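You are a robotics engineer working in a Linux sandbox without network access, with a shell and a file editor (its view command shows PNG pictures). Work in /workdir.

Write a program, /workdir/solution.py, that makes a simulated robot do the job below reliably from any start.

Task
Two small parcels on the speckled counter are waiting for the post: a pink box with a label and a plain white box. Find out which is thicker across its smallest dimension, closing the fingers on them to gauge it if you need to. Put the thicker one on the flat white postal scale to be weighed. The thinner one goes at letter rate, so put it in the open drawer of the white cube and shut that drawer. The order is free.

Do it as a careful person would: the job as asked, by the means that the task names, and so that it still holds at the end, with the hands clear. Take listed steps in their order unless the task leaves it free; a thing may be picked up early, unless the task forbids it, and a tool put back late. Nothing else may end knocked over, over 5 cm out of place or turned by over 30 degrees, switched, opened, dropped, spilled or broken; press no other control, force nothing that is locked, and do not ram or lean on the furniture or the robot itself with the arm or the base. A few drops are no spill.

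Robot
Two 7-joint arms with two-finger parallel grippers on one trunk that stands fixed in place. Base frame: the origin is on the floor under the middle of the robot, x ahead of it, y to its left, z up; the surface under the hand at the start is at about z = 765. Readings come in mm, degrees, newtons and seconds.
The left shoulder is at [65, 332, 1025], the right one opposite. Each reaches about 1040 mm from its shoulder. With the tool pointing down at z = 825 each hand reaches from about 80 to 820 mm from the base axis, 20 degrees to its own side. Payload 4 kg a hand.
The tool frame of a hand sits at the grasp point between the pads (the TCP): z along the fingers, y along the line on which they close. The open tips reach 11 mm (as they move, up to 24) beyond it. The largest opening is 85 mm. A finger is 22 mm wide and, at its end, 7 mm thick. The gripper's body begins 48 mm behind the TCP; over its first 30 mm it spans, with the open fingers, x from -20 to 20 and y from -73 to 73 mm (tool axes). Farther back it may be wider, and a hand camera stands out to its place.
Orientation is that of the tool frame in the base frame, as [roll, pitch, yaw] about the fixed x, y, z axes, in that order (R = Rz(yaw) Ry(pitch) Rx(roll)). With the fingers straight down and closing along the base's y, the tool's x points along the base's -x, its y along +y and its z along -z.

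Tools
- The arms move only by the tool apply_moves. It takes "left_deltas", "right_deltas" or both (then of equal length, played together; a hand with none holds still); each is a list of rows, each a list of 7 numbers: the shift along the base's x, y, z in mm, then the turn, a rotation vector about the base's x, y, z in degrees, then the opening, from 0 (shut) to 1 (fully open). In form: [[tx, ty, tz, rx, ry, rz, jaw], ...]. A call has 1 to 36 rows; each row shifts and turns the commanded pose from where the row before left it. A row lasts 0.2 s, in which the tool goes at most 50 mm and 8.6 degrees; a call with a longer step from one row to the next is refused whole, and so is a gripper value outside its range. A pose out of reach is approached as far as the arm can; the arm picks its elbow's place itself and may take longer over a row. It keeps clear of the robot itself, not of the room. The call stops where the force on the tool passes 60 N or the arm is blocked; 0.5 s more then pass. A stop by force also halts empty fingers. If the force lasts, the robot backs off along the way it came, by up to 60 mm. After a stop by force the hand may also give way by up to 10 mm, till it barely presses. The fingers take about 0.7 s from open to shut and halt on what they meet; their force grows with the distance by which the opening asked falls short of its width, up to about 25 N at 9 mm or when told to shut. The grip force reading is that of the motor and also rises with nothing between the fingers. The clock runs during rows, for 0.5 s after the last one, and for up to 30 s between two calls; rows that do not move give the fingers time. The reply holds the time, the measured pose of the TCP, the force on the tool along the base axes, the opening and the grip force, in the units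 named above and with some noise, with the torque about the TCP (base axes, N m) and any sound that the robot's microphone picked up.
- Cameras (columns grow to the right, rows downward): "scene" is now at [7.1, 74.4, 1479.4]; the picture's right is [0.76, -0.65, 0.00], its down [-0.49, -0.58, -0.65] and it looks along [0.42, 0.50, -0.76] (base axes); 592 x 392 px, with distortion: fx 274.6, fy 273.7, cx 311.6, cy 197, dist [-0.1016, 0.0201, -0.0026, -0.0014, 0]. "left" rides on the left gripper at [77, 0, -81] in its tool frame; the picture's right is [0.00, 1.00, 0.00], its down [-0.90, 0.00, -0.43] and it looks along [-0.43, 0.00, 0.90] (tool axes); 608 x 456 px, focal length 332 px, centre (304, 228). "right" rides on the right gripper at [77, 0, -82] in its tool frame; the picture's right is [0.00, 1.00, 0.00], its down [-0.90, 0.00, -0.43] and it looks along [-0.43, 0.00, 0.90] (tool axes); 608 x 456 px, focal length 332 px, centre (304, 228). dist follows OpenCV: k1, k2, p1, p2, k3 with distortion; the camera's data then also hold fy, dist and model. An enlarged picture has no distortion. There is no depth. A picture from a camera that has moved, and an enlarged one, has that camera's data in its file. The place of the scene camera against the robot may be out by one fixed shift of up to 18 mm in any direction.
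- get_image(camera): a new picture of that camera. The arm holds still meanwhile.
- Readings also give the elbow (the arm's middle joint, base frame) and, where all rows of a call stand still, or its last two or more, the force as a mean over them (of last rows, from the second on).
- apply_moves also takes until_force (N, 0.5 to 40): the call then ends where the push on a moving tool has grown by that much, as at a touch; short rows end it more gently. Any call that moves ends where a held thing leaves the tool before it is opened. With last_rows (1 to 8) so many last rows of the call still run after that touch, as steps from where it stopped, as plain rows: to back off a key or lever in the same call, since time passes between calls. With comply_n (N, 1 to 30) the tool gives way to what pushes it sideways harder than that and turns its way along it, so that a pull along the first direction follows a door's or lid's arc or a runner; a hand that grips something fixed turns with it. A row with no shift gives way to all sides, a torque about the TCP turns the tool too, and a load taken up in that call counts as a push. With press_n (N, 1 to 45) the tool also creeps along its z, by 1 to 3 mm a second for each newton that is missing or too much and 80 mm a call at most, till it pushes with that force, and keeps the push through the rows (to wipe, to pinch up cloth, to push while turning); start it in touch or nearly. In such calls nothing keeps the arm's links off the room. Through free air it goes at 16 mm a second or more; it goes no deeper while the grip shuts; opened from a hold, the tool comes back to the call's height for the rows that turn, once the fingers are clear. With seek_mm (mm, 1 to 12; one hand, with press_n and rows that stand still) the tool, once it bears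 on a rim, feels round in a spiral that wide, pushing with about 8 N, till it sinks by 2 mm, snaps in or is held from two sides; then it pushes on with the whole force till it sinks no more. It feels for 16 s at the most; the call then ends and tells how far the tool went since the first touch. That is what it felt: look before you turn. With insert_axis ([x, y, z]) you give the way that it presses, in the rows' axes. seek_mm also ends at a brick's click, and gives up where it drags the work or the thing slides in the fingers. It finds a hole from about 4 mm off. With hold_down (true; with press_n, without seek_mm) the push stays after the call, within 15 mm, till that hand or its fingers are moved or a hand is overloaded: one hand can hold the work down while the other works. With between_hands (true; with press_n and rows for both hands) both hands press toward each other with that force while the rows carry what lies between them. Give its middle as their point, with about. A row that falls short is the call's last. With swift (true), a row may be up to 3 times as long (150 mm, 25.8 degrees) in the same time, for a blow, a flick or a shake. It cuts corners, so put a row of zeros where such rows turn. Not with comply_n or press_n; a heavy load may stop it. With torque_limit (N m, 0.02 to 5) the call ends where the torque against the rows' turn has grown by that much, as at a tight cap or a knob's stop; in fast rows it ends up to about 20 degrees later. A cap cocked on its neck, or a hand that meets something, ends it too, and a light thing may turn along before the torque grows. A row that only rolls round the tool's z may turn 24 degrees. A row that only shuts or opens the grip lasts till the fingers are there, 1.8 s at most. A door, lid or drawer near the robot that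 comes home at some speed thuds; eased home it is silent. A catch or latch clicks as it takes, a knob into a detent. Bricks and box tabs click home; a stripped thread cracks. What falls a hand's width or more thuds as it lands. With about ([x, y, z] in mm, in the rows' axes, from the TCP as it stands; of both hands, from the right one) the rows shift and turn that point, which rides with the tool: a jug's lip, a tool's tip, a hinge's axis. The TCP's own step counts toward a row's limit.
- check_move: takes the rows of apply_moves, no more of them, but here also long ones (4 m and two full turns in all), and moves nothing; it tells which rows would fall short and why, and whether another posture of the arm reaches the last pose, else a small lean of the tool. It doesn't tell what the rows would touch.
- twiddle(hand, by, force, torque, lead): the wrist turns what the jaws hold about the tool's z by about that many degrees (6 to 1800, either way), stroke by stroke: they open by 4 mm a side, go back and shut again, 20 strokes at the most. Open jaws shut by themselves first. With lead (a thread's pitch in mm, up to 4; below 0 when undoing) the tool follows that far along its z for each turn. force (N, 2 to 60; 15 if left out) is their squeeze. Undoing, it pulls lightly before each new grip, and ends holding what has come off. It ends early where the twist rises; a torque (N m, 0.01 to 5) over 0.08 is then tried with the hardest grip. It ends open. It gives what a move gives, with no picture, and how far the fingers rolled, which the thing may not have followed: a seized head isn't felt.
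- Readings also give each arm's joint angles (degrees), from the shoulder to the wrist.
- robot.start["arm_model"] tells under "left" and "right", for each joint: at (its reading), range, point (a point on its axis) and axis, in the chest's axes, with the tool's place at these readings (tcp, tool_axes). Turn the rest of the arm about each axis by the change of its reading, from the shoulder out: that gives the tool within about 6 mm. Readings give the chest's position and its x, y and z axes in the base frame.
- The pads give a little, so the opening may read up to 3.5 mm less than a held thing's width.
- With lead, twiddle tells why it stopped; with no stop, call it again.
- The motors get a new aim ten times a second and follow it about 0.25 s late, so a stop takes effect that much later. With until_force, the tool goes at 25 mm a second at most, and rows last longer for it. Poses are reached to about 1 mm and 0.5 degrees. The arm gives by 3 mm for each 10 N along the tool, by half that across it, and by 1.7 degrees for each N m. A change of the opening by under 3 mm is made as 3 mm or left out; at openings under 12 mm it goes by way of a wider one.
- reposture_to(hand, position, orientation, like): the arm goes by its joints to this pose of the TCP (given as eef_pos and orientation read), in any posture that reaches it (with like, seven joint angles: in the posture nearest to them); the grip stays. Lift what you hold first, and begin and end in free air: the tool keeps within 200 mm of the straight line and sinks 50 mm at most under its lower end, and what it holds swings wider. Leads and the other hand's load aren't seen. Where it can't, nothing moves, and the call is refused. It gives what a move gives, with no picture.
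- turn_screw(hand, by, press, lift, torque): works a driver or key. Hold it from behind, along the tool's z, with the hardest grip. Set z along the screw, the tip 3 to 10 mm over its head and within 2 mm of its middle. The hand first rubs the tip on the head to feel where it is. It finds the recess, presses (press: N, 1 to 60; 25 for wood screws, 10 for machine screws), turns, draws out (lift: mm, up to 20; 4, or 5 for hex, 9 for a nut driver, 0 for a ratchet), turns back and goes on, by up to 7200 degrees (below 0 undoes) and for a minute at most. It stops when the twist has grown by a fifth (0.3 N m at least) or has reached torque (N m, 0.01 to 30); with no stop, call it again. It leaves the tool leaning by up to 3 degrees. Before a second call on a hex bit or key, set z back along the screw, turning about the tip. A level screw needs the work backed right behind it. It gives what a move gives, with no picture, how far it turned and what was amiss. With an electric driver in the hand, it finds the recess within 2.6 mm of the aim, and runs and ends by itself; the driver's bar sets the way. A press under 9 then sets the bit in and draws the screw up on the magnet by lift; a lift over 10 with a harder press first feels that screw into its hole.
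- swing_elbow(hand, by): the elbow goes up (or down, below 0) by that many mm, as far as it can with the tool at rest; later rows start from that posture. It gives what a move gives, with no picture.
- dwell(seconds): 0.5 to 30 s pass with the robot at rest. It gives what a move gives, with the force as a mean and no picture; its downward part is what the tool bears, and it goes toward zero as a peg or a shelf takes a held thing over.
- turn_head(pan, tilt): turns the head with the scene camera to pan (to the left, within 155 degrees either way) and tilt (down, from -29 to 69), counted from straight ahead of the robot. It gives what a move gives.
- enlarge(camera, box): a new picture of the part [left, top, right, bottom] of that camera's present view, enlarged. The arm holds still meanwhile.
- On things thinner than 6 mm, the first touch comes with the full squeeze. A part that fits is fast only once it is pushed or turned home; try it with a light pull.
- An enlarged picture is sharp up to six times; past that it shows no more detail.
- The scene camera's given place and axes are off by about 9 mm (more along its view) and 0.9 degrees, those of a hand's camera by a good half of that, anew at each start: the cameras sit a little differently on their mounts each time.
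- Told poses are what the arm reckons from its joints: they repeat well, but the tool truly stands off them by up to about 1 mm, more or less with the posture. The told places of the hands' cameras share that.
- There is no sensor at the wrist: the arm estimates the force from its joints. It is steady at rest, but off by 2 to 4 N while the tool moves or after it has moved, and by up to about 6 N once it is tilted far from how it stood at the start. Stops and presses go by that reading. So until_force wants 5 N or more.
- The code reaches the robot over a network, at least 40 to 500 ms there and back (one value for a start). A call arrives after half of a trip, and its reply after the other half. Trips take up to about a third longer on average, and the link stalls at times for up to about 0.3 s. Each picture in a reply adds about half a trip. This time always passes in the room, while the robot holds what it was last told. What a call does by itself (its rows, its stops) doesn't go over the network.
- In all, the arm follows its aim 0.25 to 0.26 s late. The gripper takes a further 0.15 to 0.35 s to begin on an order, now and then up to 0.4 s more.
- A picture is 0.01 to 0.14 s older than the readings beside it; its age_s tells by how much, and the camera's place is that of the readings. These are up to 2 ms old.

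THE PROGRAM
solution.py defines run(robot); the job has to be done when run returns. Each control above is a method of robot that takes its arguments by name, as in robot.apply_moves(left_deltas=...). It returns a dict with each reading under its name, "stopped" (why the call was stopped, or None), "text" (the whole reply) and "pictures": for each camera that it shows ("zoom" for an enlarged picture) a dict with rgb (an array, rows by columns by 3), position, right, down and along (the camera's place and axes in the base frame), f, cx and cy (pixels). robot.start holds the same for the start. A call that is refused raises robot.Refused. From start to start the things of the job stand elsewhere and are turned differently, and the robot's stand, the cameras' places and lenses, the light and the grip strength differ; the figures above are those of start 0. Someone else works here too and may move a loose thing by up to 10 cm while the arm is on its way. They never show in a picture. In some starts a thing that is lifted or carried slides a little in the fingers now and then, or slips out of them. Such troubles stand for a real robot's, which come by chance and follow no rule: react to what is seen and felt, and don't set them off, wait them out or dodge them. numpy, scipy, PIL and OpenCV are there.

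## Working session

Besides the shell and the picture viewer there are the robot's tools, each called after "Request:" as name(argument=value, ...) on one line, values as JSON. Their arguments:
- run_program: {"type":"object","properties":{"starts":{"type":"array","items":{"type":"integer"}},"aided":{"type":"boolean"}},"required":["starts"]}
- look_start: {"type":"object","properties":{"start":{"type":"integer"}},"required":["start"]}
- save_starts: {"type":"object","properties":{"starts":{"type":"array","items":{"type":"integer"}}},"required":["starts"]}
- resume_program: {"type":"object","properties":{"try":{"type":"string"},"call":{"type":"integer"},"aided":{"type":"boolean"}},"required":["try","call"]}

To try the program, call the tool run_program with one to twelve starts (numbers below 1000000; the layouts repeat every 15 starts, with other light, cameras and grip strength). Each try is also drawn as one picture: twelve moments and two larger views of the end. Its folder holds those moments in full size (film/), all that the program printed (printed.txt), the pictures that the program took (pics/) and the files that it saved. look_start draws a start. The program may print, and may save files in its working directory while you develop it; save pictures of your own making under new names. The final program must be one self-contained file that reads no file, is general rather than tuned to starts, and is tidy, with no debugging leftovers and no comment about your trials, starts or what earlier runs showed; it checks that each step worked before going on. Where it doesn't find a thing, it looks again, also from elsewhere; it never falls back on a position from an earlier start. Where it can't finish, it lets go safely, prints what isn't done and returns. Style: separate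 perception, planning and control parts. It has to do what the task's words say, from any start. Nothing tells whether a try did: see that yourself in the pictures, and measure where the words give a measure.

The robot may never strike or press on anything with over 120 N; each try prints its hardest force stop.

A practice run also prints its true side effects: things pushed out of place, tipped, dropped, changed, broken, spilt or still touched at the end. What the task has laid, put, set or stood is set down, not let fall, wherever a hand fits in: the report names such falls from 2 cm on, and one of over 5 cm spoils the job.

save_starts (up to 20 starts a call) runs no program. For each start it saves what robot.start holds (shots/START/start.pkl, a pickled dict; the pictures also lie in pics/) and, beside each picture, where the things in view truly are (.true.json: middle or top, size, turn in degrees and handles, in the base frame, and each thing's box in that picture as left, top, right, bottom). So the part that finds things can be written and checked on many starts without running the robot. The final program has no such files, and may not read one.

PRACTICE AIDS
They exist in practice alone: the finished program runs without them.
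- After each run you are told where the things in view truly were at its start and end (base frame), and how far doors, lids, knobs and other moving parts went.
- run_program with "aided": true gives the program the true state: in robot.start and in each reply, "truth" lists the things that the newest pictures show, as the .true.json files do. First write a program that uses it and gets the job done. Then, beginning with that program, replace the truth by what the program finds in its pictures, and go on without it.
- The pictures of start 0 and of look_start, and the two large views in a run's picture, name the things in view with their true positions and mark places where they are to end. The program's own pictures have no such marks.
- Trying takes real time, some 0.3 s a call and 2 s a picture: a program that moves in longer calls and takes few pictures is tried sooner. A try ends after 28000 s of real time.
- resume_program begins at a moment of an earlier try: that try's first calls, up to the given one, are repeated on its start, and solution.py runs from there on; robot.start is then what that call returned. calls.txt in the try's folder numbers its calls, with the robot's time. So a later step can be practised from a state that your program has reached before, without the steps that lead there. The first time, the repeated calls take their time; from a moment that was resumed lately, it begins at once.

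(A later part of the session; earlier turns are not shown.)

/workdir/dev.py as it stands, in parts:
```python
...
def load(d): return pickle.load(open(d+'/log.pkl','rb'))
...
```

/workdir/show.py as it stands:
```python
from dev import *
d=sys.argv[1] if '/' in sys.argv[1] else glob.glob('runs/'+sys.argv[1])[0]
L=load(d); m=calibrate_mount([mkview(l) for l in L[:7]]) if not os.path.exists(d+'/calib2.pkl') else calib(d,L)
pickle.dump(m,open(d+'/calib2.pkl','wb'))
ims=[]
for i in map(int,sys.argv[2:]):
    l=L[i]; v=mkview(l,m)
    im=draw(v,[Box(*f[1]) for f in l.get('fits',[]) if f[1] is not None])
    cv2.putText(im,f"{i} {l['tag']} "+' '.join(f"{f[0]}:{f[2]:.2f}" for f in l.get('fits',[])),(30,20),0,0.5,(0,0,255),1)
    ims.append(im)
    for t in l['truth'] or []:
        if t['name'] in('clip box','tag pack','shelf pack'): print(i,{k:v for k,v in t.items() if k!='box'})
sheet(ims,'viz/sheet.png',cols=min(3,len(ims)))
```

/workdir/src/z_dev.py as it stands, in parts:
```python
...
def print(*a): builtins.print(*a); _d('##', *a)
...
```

Request:
run_program(starts=[2,7,9,14,8,12,22,29], aided=true)

```text
start 2: the program ran to its end; ended at 263 s after 115 calls; force stops 0; side effects: desk box tipped; picture: runs/010_start2/film.png
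truly, at the start (base frame, mm): tag pack middle [393.0, 274.0, 815.0], turned -56.0 degrees; postal scale pan top [660.0, 362.0, 783.0], turned 0.0 degrees; clip box middle [628.0, 533.0, 777.0], turned -115.0 degrees; white cube lower drawer compartment top [431.0, 822.0, 786.0], turned -90.0 degrees; white cube lower drawer middle [413.0, 822.0, 835.0], slid to 200.0 (shut 0.0, open 225.0); white cube upper drawer middle [613.0, 822.0, 995.0], slid to 0.0 (shut 0.0, open 225.0); beaded wooden stand middle [630.0, 810.0, 1179.0], turned 0.0 degrees; postal scale middle [660.0, 344.0, 774.0], turned 0.0 degrees; label printer middle [615.0, 835.0, 1276.0], turned -55.0 degrees
truly, at the end (base frame, mm): tag pack middle [661.0, 362.0, 828.0], turned -90.0 degrees; white cube lower drawer middle [613.0, 822.0, 835.0], slid to 0.0 (shut 0.0, open 225.0); sewing machine start button middle [507.0, -710.0, 950.0], slid to -0.0 (shut 0.0, open 3.0); white backdrop board middle [440.0, -221.0, 767.0], turned 3.0 degrees; postal scale middle [660.0, 344.0, 774.0], turned 0.0 degrees
truly, parts that move: white cube lower drawer slides from 0 (shut) to 225 (open) mm: 200 at the start, -0 to 200 on the way, 0 at the end; white cube upper drawer slides from 0 (shut) to 225 (open) mm: 0 at the start, 0 to 0 on the way, 0 at the end; postal scale tare button slides from 0 (shut) to 2 (open) mm: -0 at the start, -0 to -0 on the way, -0 at the end; white desk upper corner drawer slides from 0 (shut) to 268 (open) mm: 0 at the start, 0 to 0 on the way, 0 at the end; white desk lower corner drawer slides from 0 (shut) to 268 (open) mm: 0 at the start, 0 to 0 on the way, 0 at the end; sewing machine start button slides from 0 (shut) to 3 (open) mm: -0 at the start, -0 to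 -0 on the way, -0 at the end
Thickness: pink 24 mm, white 48 mm.
Setback with the pink parcel: test drop.
The pink parcel is in the drawer.
The drawer is shut.
Setback with the white parcel: test drop.
The white parcel is on the scale.

start 7: the program ran to its end; ended at 293 s after 115 calls; force stops 0; side effects: desk box tipped; picture: runs/010_start7/film.png
truly, at the start (base frame, mm): tag pack middle [378.0, 268.0, 815.0], turned -95.0 degrees; postal scale pan top [610.0, 344.0, 783.0], turned 0.0 degrees; clip box middle [351.0, 383.0, 777.0], turned 92.0 degrees; white cube lower drawer compartment top [381.0, 822.0, 786.0], turned -90.0 degrees; white cube lower drawer middle [363.0, 822.0, 835.0], slid to 200.0 (shut 0.0, open 225.0); beaded wooden stand middle [580.0, 810.0, 1179.0], turned 0.0 degrees; white backdrop board middle [390.0, -239.0, 767.0], turned 3.0 degrees; white cube upper drawer middle [563.0, 822.0, 995.0], slid to 0.0 (shut 0.0, open 225.0); label printer middle [565.0, 835.0, 1276.0], turned -55.0 degrees; white cube middle [595.0, 822.0, 938.0], turned -90.0 degrees
truly, at the end (base frame, mm): tag pack middle [615.0, 344.0, 833.0], turned -90.0 degrees; white cube lower drawer middle [563.0, 822.0, 835.0], slid to 0.0 (shut 0.0, open 225.0); sewing machine start button middle [457.0, -710.0, 950.0], slid to -0.0 (shut 0.0, open 3.0); postal scale middle [610.0, 326.0, 774.0], turned 0.0 degrees; white backdrop board middle [390.0, -239.0, 767.0], turned 3.0 degrees; label printer print button middle [561.0, 740.0, 1272.0], slid to -0.0 (shut 0.0, open 3.0); sewing machine needle bar middle [506.0, -725.0, 899.0], slid to 0.3 (shut 0.0, open 20.0); postal scale tare button middle [665.0, 240.0, 784.0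], slid to -0.0 (shut 0.0, open 2.0); sewing machine presser foot middle [521.0, -725.0, 877.0], slid to 0.1 (shut 0.0, open 12.0)
truly, parts that move: white cube lower drawer slides from 0 (shut) to 225 (open) mm: 200 at the start, 0 to 200 on the way, 0 at the end; white cube upper drawer slides from 0 (shut) to 225 (open) mm: 0 at the start, 0 to 0 on the way, 0 at the end; postal scale tare button slides from 0 (shut) to 2 (open) mm: -0 at the start, -0 to -0 on the way, -0 at the end; white desk upper corner drawer slides from 0 (shut) to 268 (open) mm: 0 at the start, 0 to 0 on the way, 0 at the end; white desk lower corner drawer slides from 0 (shut) to 268 (open) mm: 0 at the start, 0 to 0 on the way, 0 at the end; sewing machine start button slides from 0 (shut) to 3 (open) mm: -0 at the start, -0 to -0 on the way, -0 at the end; label printer print button slides from 0 (shut) to 3 (open) mm: -0 at the start, -0 to -0 on the way, -0 at the end; sewing machine needle bar slides from 0 (shut) to 20 (open) mm: 0.3 at the start, 0.3 to 0.3 on the way, 0.3 at the end
Thickness: pink 24 mm, white 49 mm.
Setback with the pink parcel: test drop.
The pink parcel is in the drawer.
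The drawer is shut.
Setback with the white parcel: test drop.
The white parcel is on the scale.

start 9: the program ran to its end; ended at 288 s after 138 calls; force stops 0; side effects: desk box tipped; picture: runs/010_start9/film.png
truly, at the start (base frame, mm): tag pack middle [412.0, 241.0, 815.0], turned 100.0 degrees; postal scale pan top [660.0, 384.0, 783.0], turned 0.0 degrees; clip box middle [414.0, 500.0, 777.0], turned -122.0 degrees; white cube lower drawer middle [413.0, 872.0, 835.0], slid to 200.0 (shut 0.0, open 225.0); white backdrop board middle [440.0, -199.0, 767.0], turned 3.0 degrees; label printer print button middle [611.0, 790.0, 1272.0], slid to -0.0 (shut 0.0, open 3.0)
truly, at the end (base frame, mm): tag pack middle [666.0, 383.0, 833.0], turned 90.0 degrees; white cube lower drawer middle [613.0, 872.0, 835.0], slid to 0.0 (shut 0.0, open 225.0); sewing machine reverse button middle [507.0, -660.0, 985.0], slid to -0.0 (shut 0.0, open 3.0); sewing machine start button middle [507.0, -660.0, 950.0], slid to -0.0 (shut 0.0, open 3.0); postal scale middle [660.0, 366.0, 774.0], turned 0.0 degrees; sewing machine needle bar middle [556.0, -675.0, 899.0], slid to 0.3 (shut 0.0, open 20.0); white backdrop board middle [440.0, -199.0, 767.0], turned 3.0 degrees; sewing machine bobbin door middle [442.0, -675.0, 806.0], turned to 0.0 degrees (shut 0.0, open 92.0); sewing machine presser foot middle [571.0, -675.0, 877.0], slid to 0.1 (shut 0.0, open 12.0); leather bookmark middle [320.0, -670.0, 766.0], turned -90.0 degrees
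truly, parts that move: white cube lower drawer slides from 0 (shut) to 225 (open) mm: 200 at the start, 0 to 200 on the way, 0 at the end; label printer print button slides from 0 (shut) to 3 (open) mm: -0 at the start, -0 to -0 on the way, -0 at the end; postal scale tare button slides from 0 (shut) to 2 (open) mm: -0 at the start, -0 to -0 on the way, -0 at the end; white cube upper drawer slides from 0 (shut) to 225 (open) mm: 0 at the start, 0 to 0 on the way, 0 at the end; white desk upper corner drawer slides from 0 (shut) to 268 (open) mm: 0 at the start, 0 to 0 on the way, 0 at the end; white desk lower corner drawer slides from 0 (shut) to 268 (open) mm: 0 at the start, 0 to 0 on the way, 0 at the end; label printer lid turns from 0 (shut) to 80 (open) degrees: -0 at the start, -0 to -0 on the way, -0 at the end; sewing machine reverse button slides from 0 (shut) to 3 (open) mm: -0 at the start, -0 to -0 on the way, -0 at the end
Thickness: pink 24 mm, white 48 mm.
Setback with the pink parcel: test drop.
The pink parcel is in the drawer.
The drawer is shut.
Setback with the white parcel: test drop.
Setback with the white parcel: the arm fell short of its aim.
Setback with the white parcel: the arm fell short of its aim.
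Setback with the white parcel: the arm fell short of its aim.
Setback with the white parcel: the arm fell short of its aim.
Setback with the white parcel: the arm fell short of its aim.
Setback with the white parcel: the arm fell short of its aim.
Setback with the white parcel: the arm fell short of its aim.
Setback with the white parcel: the arm fell short of its aim.
Setback with the white parcel: the arm fell short of its aim.
Setback with the white parcel: the arm fell short of its aim.
Setback with the white parcel: the arm fell short of its aim.
Not done: putting the white parcel on the scale (the arm fell short of its aim).

start 14: the program ran to its end; ended at 400 s after 168 calls; force stops 0; side effects: desk box tipped; picture: runs/010_start14/film.png
truly, at the start (base frame, mm): tag pack middle [441.0, 47.0, 815.0], turned 50.0 degrees; postal scale pan top [660.0, 209.0, 783.0], turned 0.0 degrees; clip box middle [394.0, 314.0, 777.0], turned -61.0 degrees; white cube lower drawer compartment top [431.0, 822.0, 786.0], turned -90.0 degrees; white cube lower drawer middle [413.0, 822.0, 835.0], slid to 200.0 (shut 0.0, open 225.0); beaded wooden stand middle [630.0, 810.0, 1179.0], turned 0.0 degrees; white cube upper drawer middle [613.0, 822.0, 995.0], slid to 0.0 (shut 0.0, open 225.0)
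truly, at the end (base frame, mm): tag pack middle [661.0, 209.0, 828.0], turned 90.0 degrees; white cube lower drawer middle [613.0, 822.0, 835.0], slid to 0.0 (shut 0.0, open 225.0); white backdrop board middle [440.0, -374.0, 767.0], turned 3.0 degrees; sewing machine start button middle [507.0, -710.0, 950.0], slid to -0.0 (shut 0.0, open 3.0)
truly, parts that move: white cube lower drawer slides from 0 (shut) to 225 (open) mm: 200 at the start, -0 to 200 on the way, 0 at the end; white cube upper drawer slides from 0 (shut) to 225 (open) mm: 0 at the start, 0 to 0 on the way, 0 at the end; postal scale tare button slides from 0 (shut) to 2 (open) mm: -0 at the start, -0 to -0 on the way, -0 at the end; white desk upper corner drawer slides from 0 (shut) to 268 (open) mm: 0 at the start, 0 to 0 on the way, 0 at the end; white desk lower corner drawer slides from 0 (shut) to 268 (open) mm: 0 at the start, 0 to 0 on the way, 0 at the end; sewing machine start button slides from 0 (shut) to 3 (open) mm: -0 at the start, -0 to -0 on the way, -0 at the end
Thickness: pink 24 mm, white 48 mm.
Setback with the pink parcel: it slipped out of the fingers.
Setback with the pink parcel: it is not where it was.
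Setback with the pink parcel: test drop.
Setback with the pink parcel: it slipped out of the fingers.
The pink parcel is in the drawer.
The drawer is shut.
Setback with the white parcel: test drop.
The white parcel is on the scale.

start 8: the program ran to its end; ended at 315 s after 129 calls; force stops 0; side effects: desk box tipped; picture: runs/010_start8/film.png
truly, at the start (base frame, mm): tag pack middle [314.0, 97.0, 815.0], turned 58.0 degrees; postal scale pan top [610.0, 252.0, 783.0], turned 0.0 degrees; clip box middle [426.0, 436.0, 777.0], turned -50.0 degrees; white cube lower drawer middle [363.0, 872.0, 835.0], slid to 200.0 (shut 0.0, open 225.0); postal scale middle [610.0, 234.0, 774.0], turned 0.0 degrees; postal scale tare button middle [665.0, 148.0, 784.0], slid to -0.0 (shut 0.0, open 2.0); white cube upper drawer middle [563.0, 872.0, 995.0], slid to 0.0 (shut 0.0, open 225.0); beaded wooden stand middle [580.0, 860.0, 1179.0], turned 0.0 degrees
truly, at the end (base frame, mm): tag pack middle [611.0, 253.0, 828.0], turned 90.0 degrees; white cube lower drawer middle [563.0, 872.0, 835.0], slid to 0.0 (shut 0.0, open 225.0); sewing machine reverse button middle [457.0, -660.0, 985.0], slid to -0.0 (shut 0.0, open 3.0); sewing machine start button middle [457.0, -660.0, 950.0], slid to -0.0 (shut 0.0, open 3.0); white backdrop board middle [390.0, -331.0, 767.0], turned 3.0 degrees; sewing machine needle bar middle [506.0, -675.0, 899.0], slid to 0.3 (shut 0.0, open 20.0); postal scale middle [610.0, 234.0, 774.0], turned 0.0 degrees; sewing machine presser foot middle [521.0, -675.0, 877.0], slid to 0.1 (shut 0.0, open 12.0); sewing machine bobbin door middle [392.0, -675.0, 806.0], turned to 0.0 degrees (shut 0.0, open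 92.0); leather bookmark middle [270.0, -670.0, 766.0], turned -90.0 degrees
truly, parts that move: white cube lower drawer slides from 0 (shut) to 225 (open) mm: 200 at the start, 0 to 200 on the way, 0 at the end; postal scale tare button slides from 0 (shut) to 2 (open) mm: -0 at the start, -0 to -0 on the way, -0 at the end; white cube upper drawer slides from 0 (shut) to 225 (open) mm: 0 at the start, 0 to 0 on the way, 0 at the end; white desk lower corner drawer slides from 0 (shut) to 268 (open) mm: 0 at the start, 0 to 0 on the way, 0 at the end; sewing machine reverse button slides from 0 (shut) to 3 (open) mm: -0 at the start, -0 to -0 on the way, -0 at the end; sewing machine start button slides from 0 (shut) to 3 (open) mm: -0 at the start, -0 to -0 on the way, -0 at the end; sewing machine needle bar slides from 0 (shut) to 20 (open) mm: 0.3 at the start, 0.3 to 0.3 on the way, 0.3 at the end; sewing machine presser foot slides from 0 (shut) to 12 (open) mm: 0.1 at the start, 0.1 to 0.1 on the way, 0.1 at the end
Thickness: pink 24 mm, white 48 mm.
Setback with the pink parcel: test drop.
The pink parcel is in the drawer.
The drawer is shut.
Setback with the white parcel: test drop.
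Setback with the white parcel: it is not where it was.
The white parcel is on the scale.

start 12: the program ran to its end; ended at 319 s after 141 calls; force stops 0; side effects: none; picture: runs/010_start12/film.png
truly, at the start (base frame, mm): tag pack middle [345.0, 62.0, 815.0], turned -144.0 degrees; postal scale pan top [660.0, 216.0, 783.0], turned 0.0 degrees; clip box middle [399.0, 384.0, 777.0], turned -123.0 degrees; white cube lower drawer compartment top [431.0, 822.0, 786.0], turned -90.0 degrees; white cube lower drawer middle [413.0, 822.0, 835.0], slid to 200.0 (shut 0.0, open 225.0); beaded wooden stand middle [630.0, 810.0, 1179.0], turned 0.0 degrees; postal scale middle [660.0, 198.0, 774.0], turned 0.0 degrees; white cube upper drawer middle [613.0, 822.0, 995.0], slid to 0.0 (shut 0.0, open 225.0); postal scale tare button middle [715.0, 112.0, 784.0], slid to -0.0 (shut 0.0, open 2.0)
truly, at the end (base frame, mm): tag pack middle [665.0, 217.0, 833.0], turned -89.0 degrees; white cube lower drawer middle [613.0, 822.0, 835.0], slid to 0.0 (shut 0.0, open 225.0); white backdrop board middle [440.0, -367.0, 767.0], turned 3.0 degrees; sewing machine start button middle [507.0, -710.0, 950.0], slid to -0.0 (shut 0.0, open 3.0)
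truly, parts that move: white cube lower drawer slides from 0 (shut) to 225 (open) mm: 200 at the start, -0 to 200 on the way, 0 at the end; white cube upper drawer slides from 0 (shut) to 225 (open) mm: 0 at the start, 0 to 0 on the way, 0 at the end; postal scale tare button slides from 0 (shut) to 2 (open) mm: -0 at the start, -0 to -0 on the way, -0 at the end; white desk upper corner drawer slides from 0 (shut) to 268 (open) mm: 0 at the start, 0 to 0 on the way, 0 at the end; white desk lower corner drawer slides from 0 (shut) to 268 (open) mm: 0 at the start, 0 to 0 on the way, 0 at the end; sewing machine start button slides from 0 (shut) to 3 (open) mm: -0 at the start, -0 to -0 on the way, -0 at the end
Thickness: pink 24 mm, white 48 mm.
Setback with the pink parcel: test drop.
The pink parcel is in the drawer.
The drawer is shut.
Setback with the white parcel: test drop.
Setback with the white parcel: the arm fell short of its aim.
Setback with the white parcel: the arm fell short of its aim.
Setback with the white parcel: the arm fell short of its aim.
Setback with the white parcel: the arm fell short of its aim.
Setback with the white parcel: the arm fell short of its aim.
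Setback with the white parcel: the arm fell short of its aim.
Setback with the white parcel: the arm fell short of its aim.
Setback with the white parcel: the arm fell short of its aim.
Setback with the white parcel: the arm fell short of its aim.
Setback with the white parcel: the arm fell short of its aim.
Setback with the white parcel: the arm fell short of its aim.
Not done: putting the white parcel on the scale (the arm fell short of its aim).

start 22: the program ran to its end; ended at 238 s after 108 calls; force stops 0; side effects: desk box tipped; shelf pack was dropped, not set down; picture: runs/010_start22/film.png
truly, at the start (base frame, mm): tag pack middle [378.0, 268.0, 815.0], turned -95.0 degrees; postal scale pan top [610.0, 344.0, 783.0], turned 0.0 degrees; clip box middle [351.0, 383.0, 777.0], turned 92.0 degrees; white cube lower drawer middle [363.0, 822.0, 835.0], slid to 200.0 (shut 0.0, open 225.0); postal scale middle [610.0, 326.0, 774.0], turned 0.0 degrees; white cube upper drawer middle [563.0, 822.0, 995.0], slid to 0.0 (shut 0.0, open 225.0); white cube middle [595.0, 822.0, 938.0], turned -90.0 degrees; postal scale tare button middle [665.0, 240.0, 784.0], slid to -0.0 (shut 0.0, open 2.0); beaded wooden stand middle [580.0, 810.0, 1179.0], turned 0.0 degrees; white backdrop board middle [390.0, -239.0, 767.0], turned 3.0 degrees
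truly, at the end (base frame, mm): tag pack middle [445.0, 417.0, 790.0], turned 117.0 degrees; postal scale pan top [610.0, 344.0, 783.0], turned 0.0 degrees; white cube lower drawer middle [563.0, 822.0, 835.0], slid to 0.0 (shut 0.0, open 225.0); sewing machine start button middle [457.0, -710.0, 950.0], slid to -0.0 (shut 0.0, open 3.0); postal scale middle [610.0, 326.0, 774.0], turned 0.0 degrees; white backdrop board middle [390.0, -239.0, 767.0], turned 3.0 degrees; sewing machine needle bar middle [506.0, -725.0, 899.0], slid to 0.3 (shut 0.0, open 20.0); postal scale tare button middle [665.0, 240.0, 784.0], slid to -0.0 (shut 0.0, open 2.0); sewing machine presser foot middle [521.0, -725.0, 877.0], slid to 0.1 (shut 0.0, open 12.0)
truly, parts that move: white cube lower drawer slides from 0 (shut) to 225 (open) mm: 200 at the start, -0 to 200 on the way, 0 at the end; white cube upper drawer slides from 0 (shut) to 225 (open) mm: 0 at the start, 0 to 0 on the way, 0 at the end; postal scale tare button slides from 0 (shut) to 2 (open) mm: -0 at the start, -0 to -0 on the way, -0 at the end; white desk lower corner drawer slides from 0 (shut) to 268 (open) mm: 0 at the start, 0 to 0 on the way, 0 at the end; sewing machine start button slides from 0 (shut) to 3 (open) mm: -0 at the start, -0 to -0 on the way, -0 at the end; sewing machine needle bar slides from 0 (shut) to 20 (open) mm: 0.3 at the start, 0.3 to 0.3 on the way, 0.3 at the end; sewing machine presser foot slides from 0 (shut) to 12 (open) mm: 0.1 at the start, 0.1 to 0.1 on the way, 0.1 at the end
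Thickness: pink 24 mm, white 49 mm.
Setback with the pink parcel: it is not where it was.
Setback with the pink parcel: test drop.
The pink parcel is in the drawer.
The drawer is shut.
Setback with the white parcel: test drop.
Not done: putting the white parcel on the scale (it lies so that it is too wide for the fingers).

start 29: the program ran to its end; ended at 246 s after 116 calls; force stops 0; side effects: desk box tipped; picture: runs/010_start29/film.png
truly, at the start (base frame, mm): tag pack middle [441.0, 47.0, 815.0], turned 50.0 degrees; postal scale pan top [660.0, 209.0, 783.0], turned 0.0 degrees; clip box middle [394.0, 314.0, 777.0], turned -61.0 degrees; white cube lower drawer compartment top [431.0, 822.0, 786.0], turned -90.0 degrees; white cube lower drawer middle [413.0, 822.0, 835.0], slid to 200.0 (shut 0.0, open 225.0); beaded wooden stand middle [630.0, 810.0, 1179.0], turned 0.0 degrees; white cube upper drawer middle [613.0, 822.0, 995.0], slid to 0.0 (shut 0.0, open 225.0); postal scale middle [660.0, 191.0, 774.0], turned 0.0 degrees
truly, at the end (base frame, mm): tag pack middle [661.0, 211.0, 828.0], turned 90.0 degrees; white cube lower drawer middle [613.0, 822.0, 835.0], slid to 0.0 (shut 0.0, open 225.0); white backdrop board middle [440.0, -374.0, 767.0], turned 3.0 degrees; sewing machine start button middle [507.0, -710.0, 950.0], slid to -0.0 (shut 0.0, open 3.0)
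truly, parts that move: white cube lower drawer slides from 0 (shut) to 225 (open) mm: 200 at the start, -0 to 200 on the way, 0 at the end; white cube upper drawer slides from 0 (shut) to 225 (open) mm: 0 at the start, 0 to 0 on the way, 0 at the end; postal scale tare button slides from 0 (shut) to 2 (open) mm: -0 at the start, -0 to -0 on the way, -0 at the end; white desk upper corner drawer slides from 0 (shut) to 268 (open) mm: 0 at the start, 0 to 0 on the way, 0 at the end; white desk lower corner drawer slides from 0 (shut) to 268 (open) mm: 0 at the start, 0 to 0 on the way, 0 at the end; sewing machine start button slides from 0 (shut) to 3 (open) mm: -0 at the start, -0 to -0 on the way, -0 at the end
Thickness: pink 24 mm, white 49 mm.
Setback with the pink parcel: test drop.
The pink parcel is in the drawer.
The drawer is shut.
Setback with the white parcel: test drop.
The white parcel is on the scale.
```

```bash
cd /workdir && for s in 2 7 9 14 8 12 22 29; do echo "== $s"; grep -E "test drop .* at|refind|plan_drag" runs/010_start$s/out.txt | cut -c1-170; python3 - <<EOF
import pickle
L=pickle.load(open('runs/010_start$s/log.pkl','rb'))
last=None
for i,l in enumerate(L):
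    for t in l['truth'] or []:
        if t['name']=='clip box' and l['tag'] in('confirm',): print('  pic',i,t['centre'],t['tilt'],t['foot_top_z'])
EOF
done; grep -B3 -A3 -m2 "fell short" runs/010_start12/out.txt | cut -c1-400
```

```text
== 2
## test drop pink at -180
  refind_parcel -> Box([362.2 554.9 777.8] [60. 89. 24.] yaw=156 tilt=0) t=6.1 s=0.88
## test drop white at -86
  refind_parcel -> Box([479.8 364.5 809.6] [48.2 98.8 88.9] yaw=-92 tilt=0) t=7.2 s=0.85
  pic 18 [377.0, 768.0, 798.0] 180 [786.0, 811.0]
  pic 30 [577.0, 768.0, 798.0] 180 [786.0, 811.0]
== 7
## test drop pink at -153
  refind_parcel -> Box([334.7 589.6 776.7] [60.2 89.8 24.2] yaw=170 tilt=0) t=5.5 s=0.90
## test drop white at -112
  refind_parcel -> Box([482.1 342.8 823.2] [48.8 88.1 98.8] yaw=72 tilt=12) t=7.3 s=0.75
  pic 18 [328.0, 767.0, 798.0] 180 [786.0, 811.0]
  pic 30 [528.0, 767.0, 798.0] 180 [786.0, 811.0]
== 9
## test drop pink at -175
  refind_parcel -> Box([357.3 670.  777.7] [60.4 89.4 23.9] yaw=-7 tilt=0) t=5.7 s=0.85
## test drop white at -107
  refind_parcel -> Box([540.1 381.4 823.9] [48.5 88.7 99. ] yaw=89 tilt=15) t=7.7 s=0.84
  pic 18 [378.0, 824.0, 798.0] 180 [786.0, 811.0]
== 14
  refind_parcel -> Box([392.  332.7 778. ] [59.6 89.  23.7] yaw=126 tilt=0) t=5.4 s=0.89
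  refind_parcel -> Box([415.9 408.8 778.3] [59.6 89.  23.7] yaw=125 tilt=0) t=5.9 s=0.92
## test drop pink at -158
  refind_parcel -> Box([376.8 567.4 777.7] [59.6 89.  23.7] yaw=171 tilt=0) t=5.6 s=0.94
  refind_parcel -> Box([377.4 566.  777.4] [59.6 89.  23.7] yaw=172 tilt=0) t=4.7 s=0.91
## test drop white at -96
  refind_parcel -> Box([464.9 195.5 809.5] [48.3 99.  88.4] yaw=103 tilt=0) t=6.7 s=0.85
  pic 31 [377.0, 767.0, 798.0] 180 [786.0, 811.0]
  pic 43 [577.0, 767.0, 798.0] 180 [786.0, 811.0]
== 8
## test drop pink at -150
  refind_parcel -> Box([358.4 603.2 775.9] [59.8 89.8 23.5] yaw=-6 tilt=0) t=6.0 s=0.94
## test drop white at -89
  refind_parcel -> Box([422.6 252.5 809.1] [48.3 98.9 88. ] yaw=91 tilt=0) t=6.5 s=0.89
  refind_parcel -> Box([376.8 186.1 809.5] [48.3 98.9 88. ] yaw=92 tilt=0) t=7.1 s=0.80
  pic 18 [329.0, 817.0, 798.0] 180 [786.0, 811.0]
  pic 34 [529.0, 817.0, 798.0] 180 [786.0, 811.0]
== 12
## test drop pink at -194
  refind_parcel -> Box([371.8 625.6 777.5] [59.9 88.9 23.8] yaw=-0 tilt=0) t=6.3 s=0.94
## test drop white at -103
  refind_parcel -> Box([529.3 215.3 822.7] [48.4 88.3 99.5] yaw=85 tilt=14) t=7.9 s=0.83
  pic 18 [372.0, 771.0, 798.0] 0 [786.0, 811.0]
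== 22
  refind_parcel -> Box([440.3 373.3 776.4] [60.1 89.6 24.3] yaw=91 tilt=0) t=5.4 s=0.92
## test drop pink at -113
  refind_parcel -> Box([334.2 773.1 796.8] [60.1 89.6 24.3] yaw=-177 tilt=0) t=6.3 s=0.89
## test drop white at -105
  refind_parcel -> Box([444.9 415.  789.2] [88.2 98.9 49. ] yaw=27 tilt=0) t=7.9 s=0.80
  pic 21 [329.0, 768.0, 798.0] 180 [786.0, 811.0]
== 29
## test drop pink at -124
  refind_parcel -> Box([375.6 751.6 797.6] [59.4 89.3 23.5] yaw=2 tilt=0) t=5.9 s=0.88
## test drop white at -80
  refind_parcel -> Box([486.6 202.9 810.8] [48.6 98.2 88.5] yaw=94 tilt=0) t=7.6 s=0.85
  pic 17 [378.0, 769.0, 798.0] 180 [786.0, 811.0]
  pic 29 [578.0, 769.0, 798.0] 180 [786.0, 811.0]
114 touch/move/command 284.9 [663.1, 216.6, 865.8] [-180.   14.    0.] q [  4  66 -21  33  16  97 -16] F [0.5, 1.0, -0.4] w 49.2 10.1 stopped in row 13 (left hand): the force on the tool changed by as muc 
115 let_go/set_opening/command 286.3 [663.2, 216.6, 865.7] [-180.   14.    0.] q [  4  66 -21  33  16  97 -16] F [0.8, 0.7, -0.9] w 62.8 0.0  
116 rise/move/command 288.1 [677.8, 216.3, 932.4] [-180.   14.   -0.] q [  8  71 -20   6  16 117 -11] F [0.1, 0.0, -0.7] w 62.8 0.0  {'left hand out of reach, approached as far as the arm can': 'row 5 (row 5: joint 6 at its end (1 is at the shoulder); short by 4.0 mm and 0.0 degrees)'}
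## Setback with the white parcel: the arm fell short of its aim.
117 let_go/set_opening/command 289.8 [677.7, 216.5, 932.7] [-180.   14.   -0.] q [  8  71 -20   6  16 117 -11] F [0.3, 0.0, -0.3] w 78.8 0.0  
118 rise/move/command 290.8 [677.6, 216.4, 934.5] [-180.   14.   -0.] q [  9  72 -19   5  16 118 -11] F [0.5, -0.3, -1.7] w 78.8 0.0  {'left hand out of reach, approached as far as the arm can': 'row 1 (row 1: joint 6 at its end (1 is at the shoulder); short by 13.0 mm and 0.0 degrees)'}
## Setback with the white parcel: the arm fell short of its aim.
119 let_go/set_opening/command 292.2 [677.7, 216.5, 934.6] [-180.   14.   -0.] q [  9  72 -19   5  16 118 -11] F [0.3, -0.3, -1.9] w 84.8 0.1  
120 rise/move/command 293.3 [677.8, 216.4, 936.3] [-180.   14.   -0.] q [  9  72 -19   4  16 119 -11] F [0.7, -1.3, -1.0] w 84.8 0.1  {'left hand out of reach, approached as far as the arm can': 'row 1 (row 1: joint 6 at its end (1 is at the shoulder); short by 13.0 mm and 0.0 degrees)'}
## Setback with the white parcel: the arm fell short of its aim.
```

```bash
cd /workdir && python3 - <<'EOF'
import pickle,glob,numpy as np
f=glob.glob('shots/*/start.pkl')[0]
s=pickle.load(open(f,'rb'))
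m=s['arm_model']['left']
for k,v in m.items(): print(k,v if not isinstance(v,list) else '\n'+'\n'.join(map(str,v)))
EOF
python3 show.py runs/010_start2 11 12 13 | head -3
```

```text
at 
-15.66
23.03
30.18
74.1
-11.38
85.79
-135.37
range 
[-175.0, 175.0]
[-126.0, 126.0]
[-175.0, 175.0]
[2.0, 145.0]
[-175.0, 175.0]
[-117.0, 117.0]
[-175.0, 175.0]
point 
[60.0, 330.0, -128.4]
[58.5, 335.2, 0.0]
[136.1, 363.5, 193.6]
[219.7, 381.2, 386.0]
[371.8, 522.9, 369.5]
[447.1, 597.0, 361.7]
[447.2, 596.9, 194.3]
axis 
[0.0, 0.0, -1.0]
[-0.27, 0.9629, 0.0]
[0.3767, 0.1056, 0.9203]
[-0.6789, 0.7074, 0.1967]
[0.7094, 0.701, -0.0732]
[-0.7029, 0.7113, -0.0001]
[0.0002, 0.0001, -1.0]
slides 
False
False
False
False
False
False
False
tcp 
447.3
596.9
52.2
tool_axes 
[-1.0, -0.0005, -0.0002]
[-0.0005, 1.0, 0.0001]
[0.0002, 0.0001, -1.0]
11 {'name': 'tag pack', 'centre': [393.0, 274.0, 815.0], 'size': [50.0, 90.0, 100.0], 'yaw': -56.0, 'tilt': 0, 'foot_top_z': [765.0, 865.0]}
11 {'name': 'clip box', 'centre': [362.0, 556.0, 777.0], 'size': [60.0, 90.0, 25.0], 'yaw': -25.0, 'tilt': 180, 'foot_top_z': [765.0, 790.0]}
12 {'name': 'tag pack', 'centre': [393.0, 274.0, 815.0], 'size': [50.0, 90.0, 100.0], 'yaw': -56.0, 'tilt': 0, 'foot_top_z': [765.0, 865.0]}
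```

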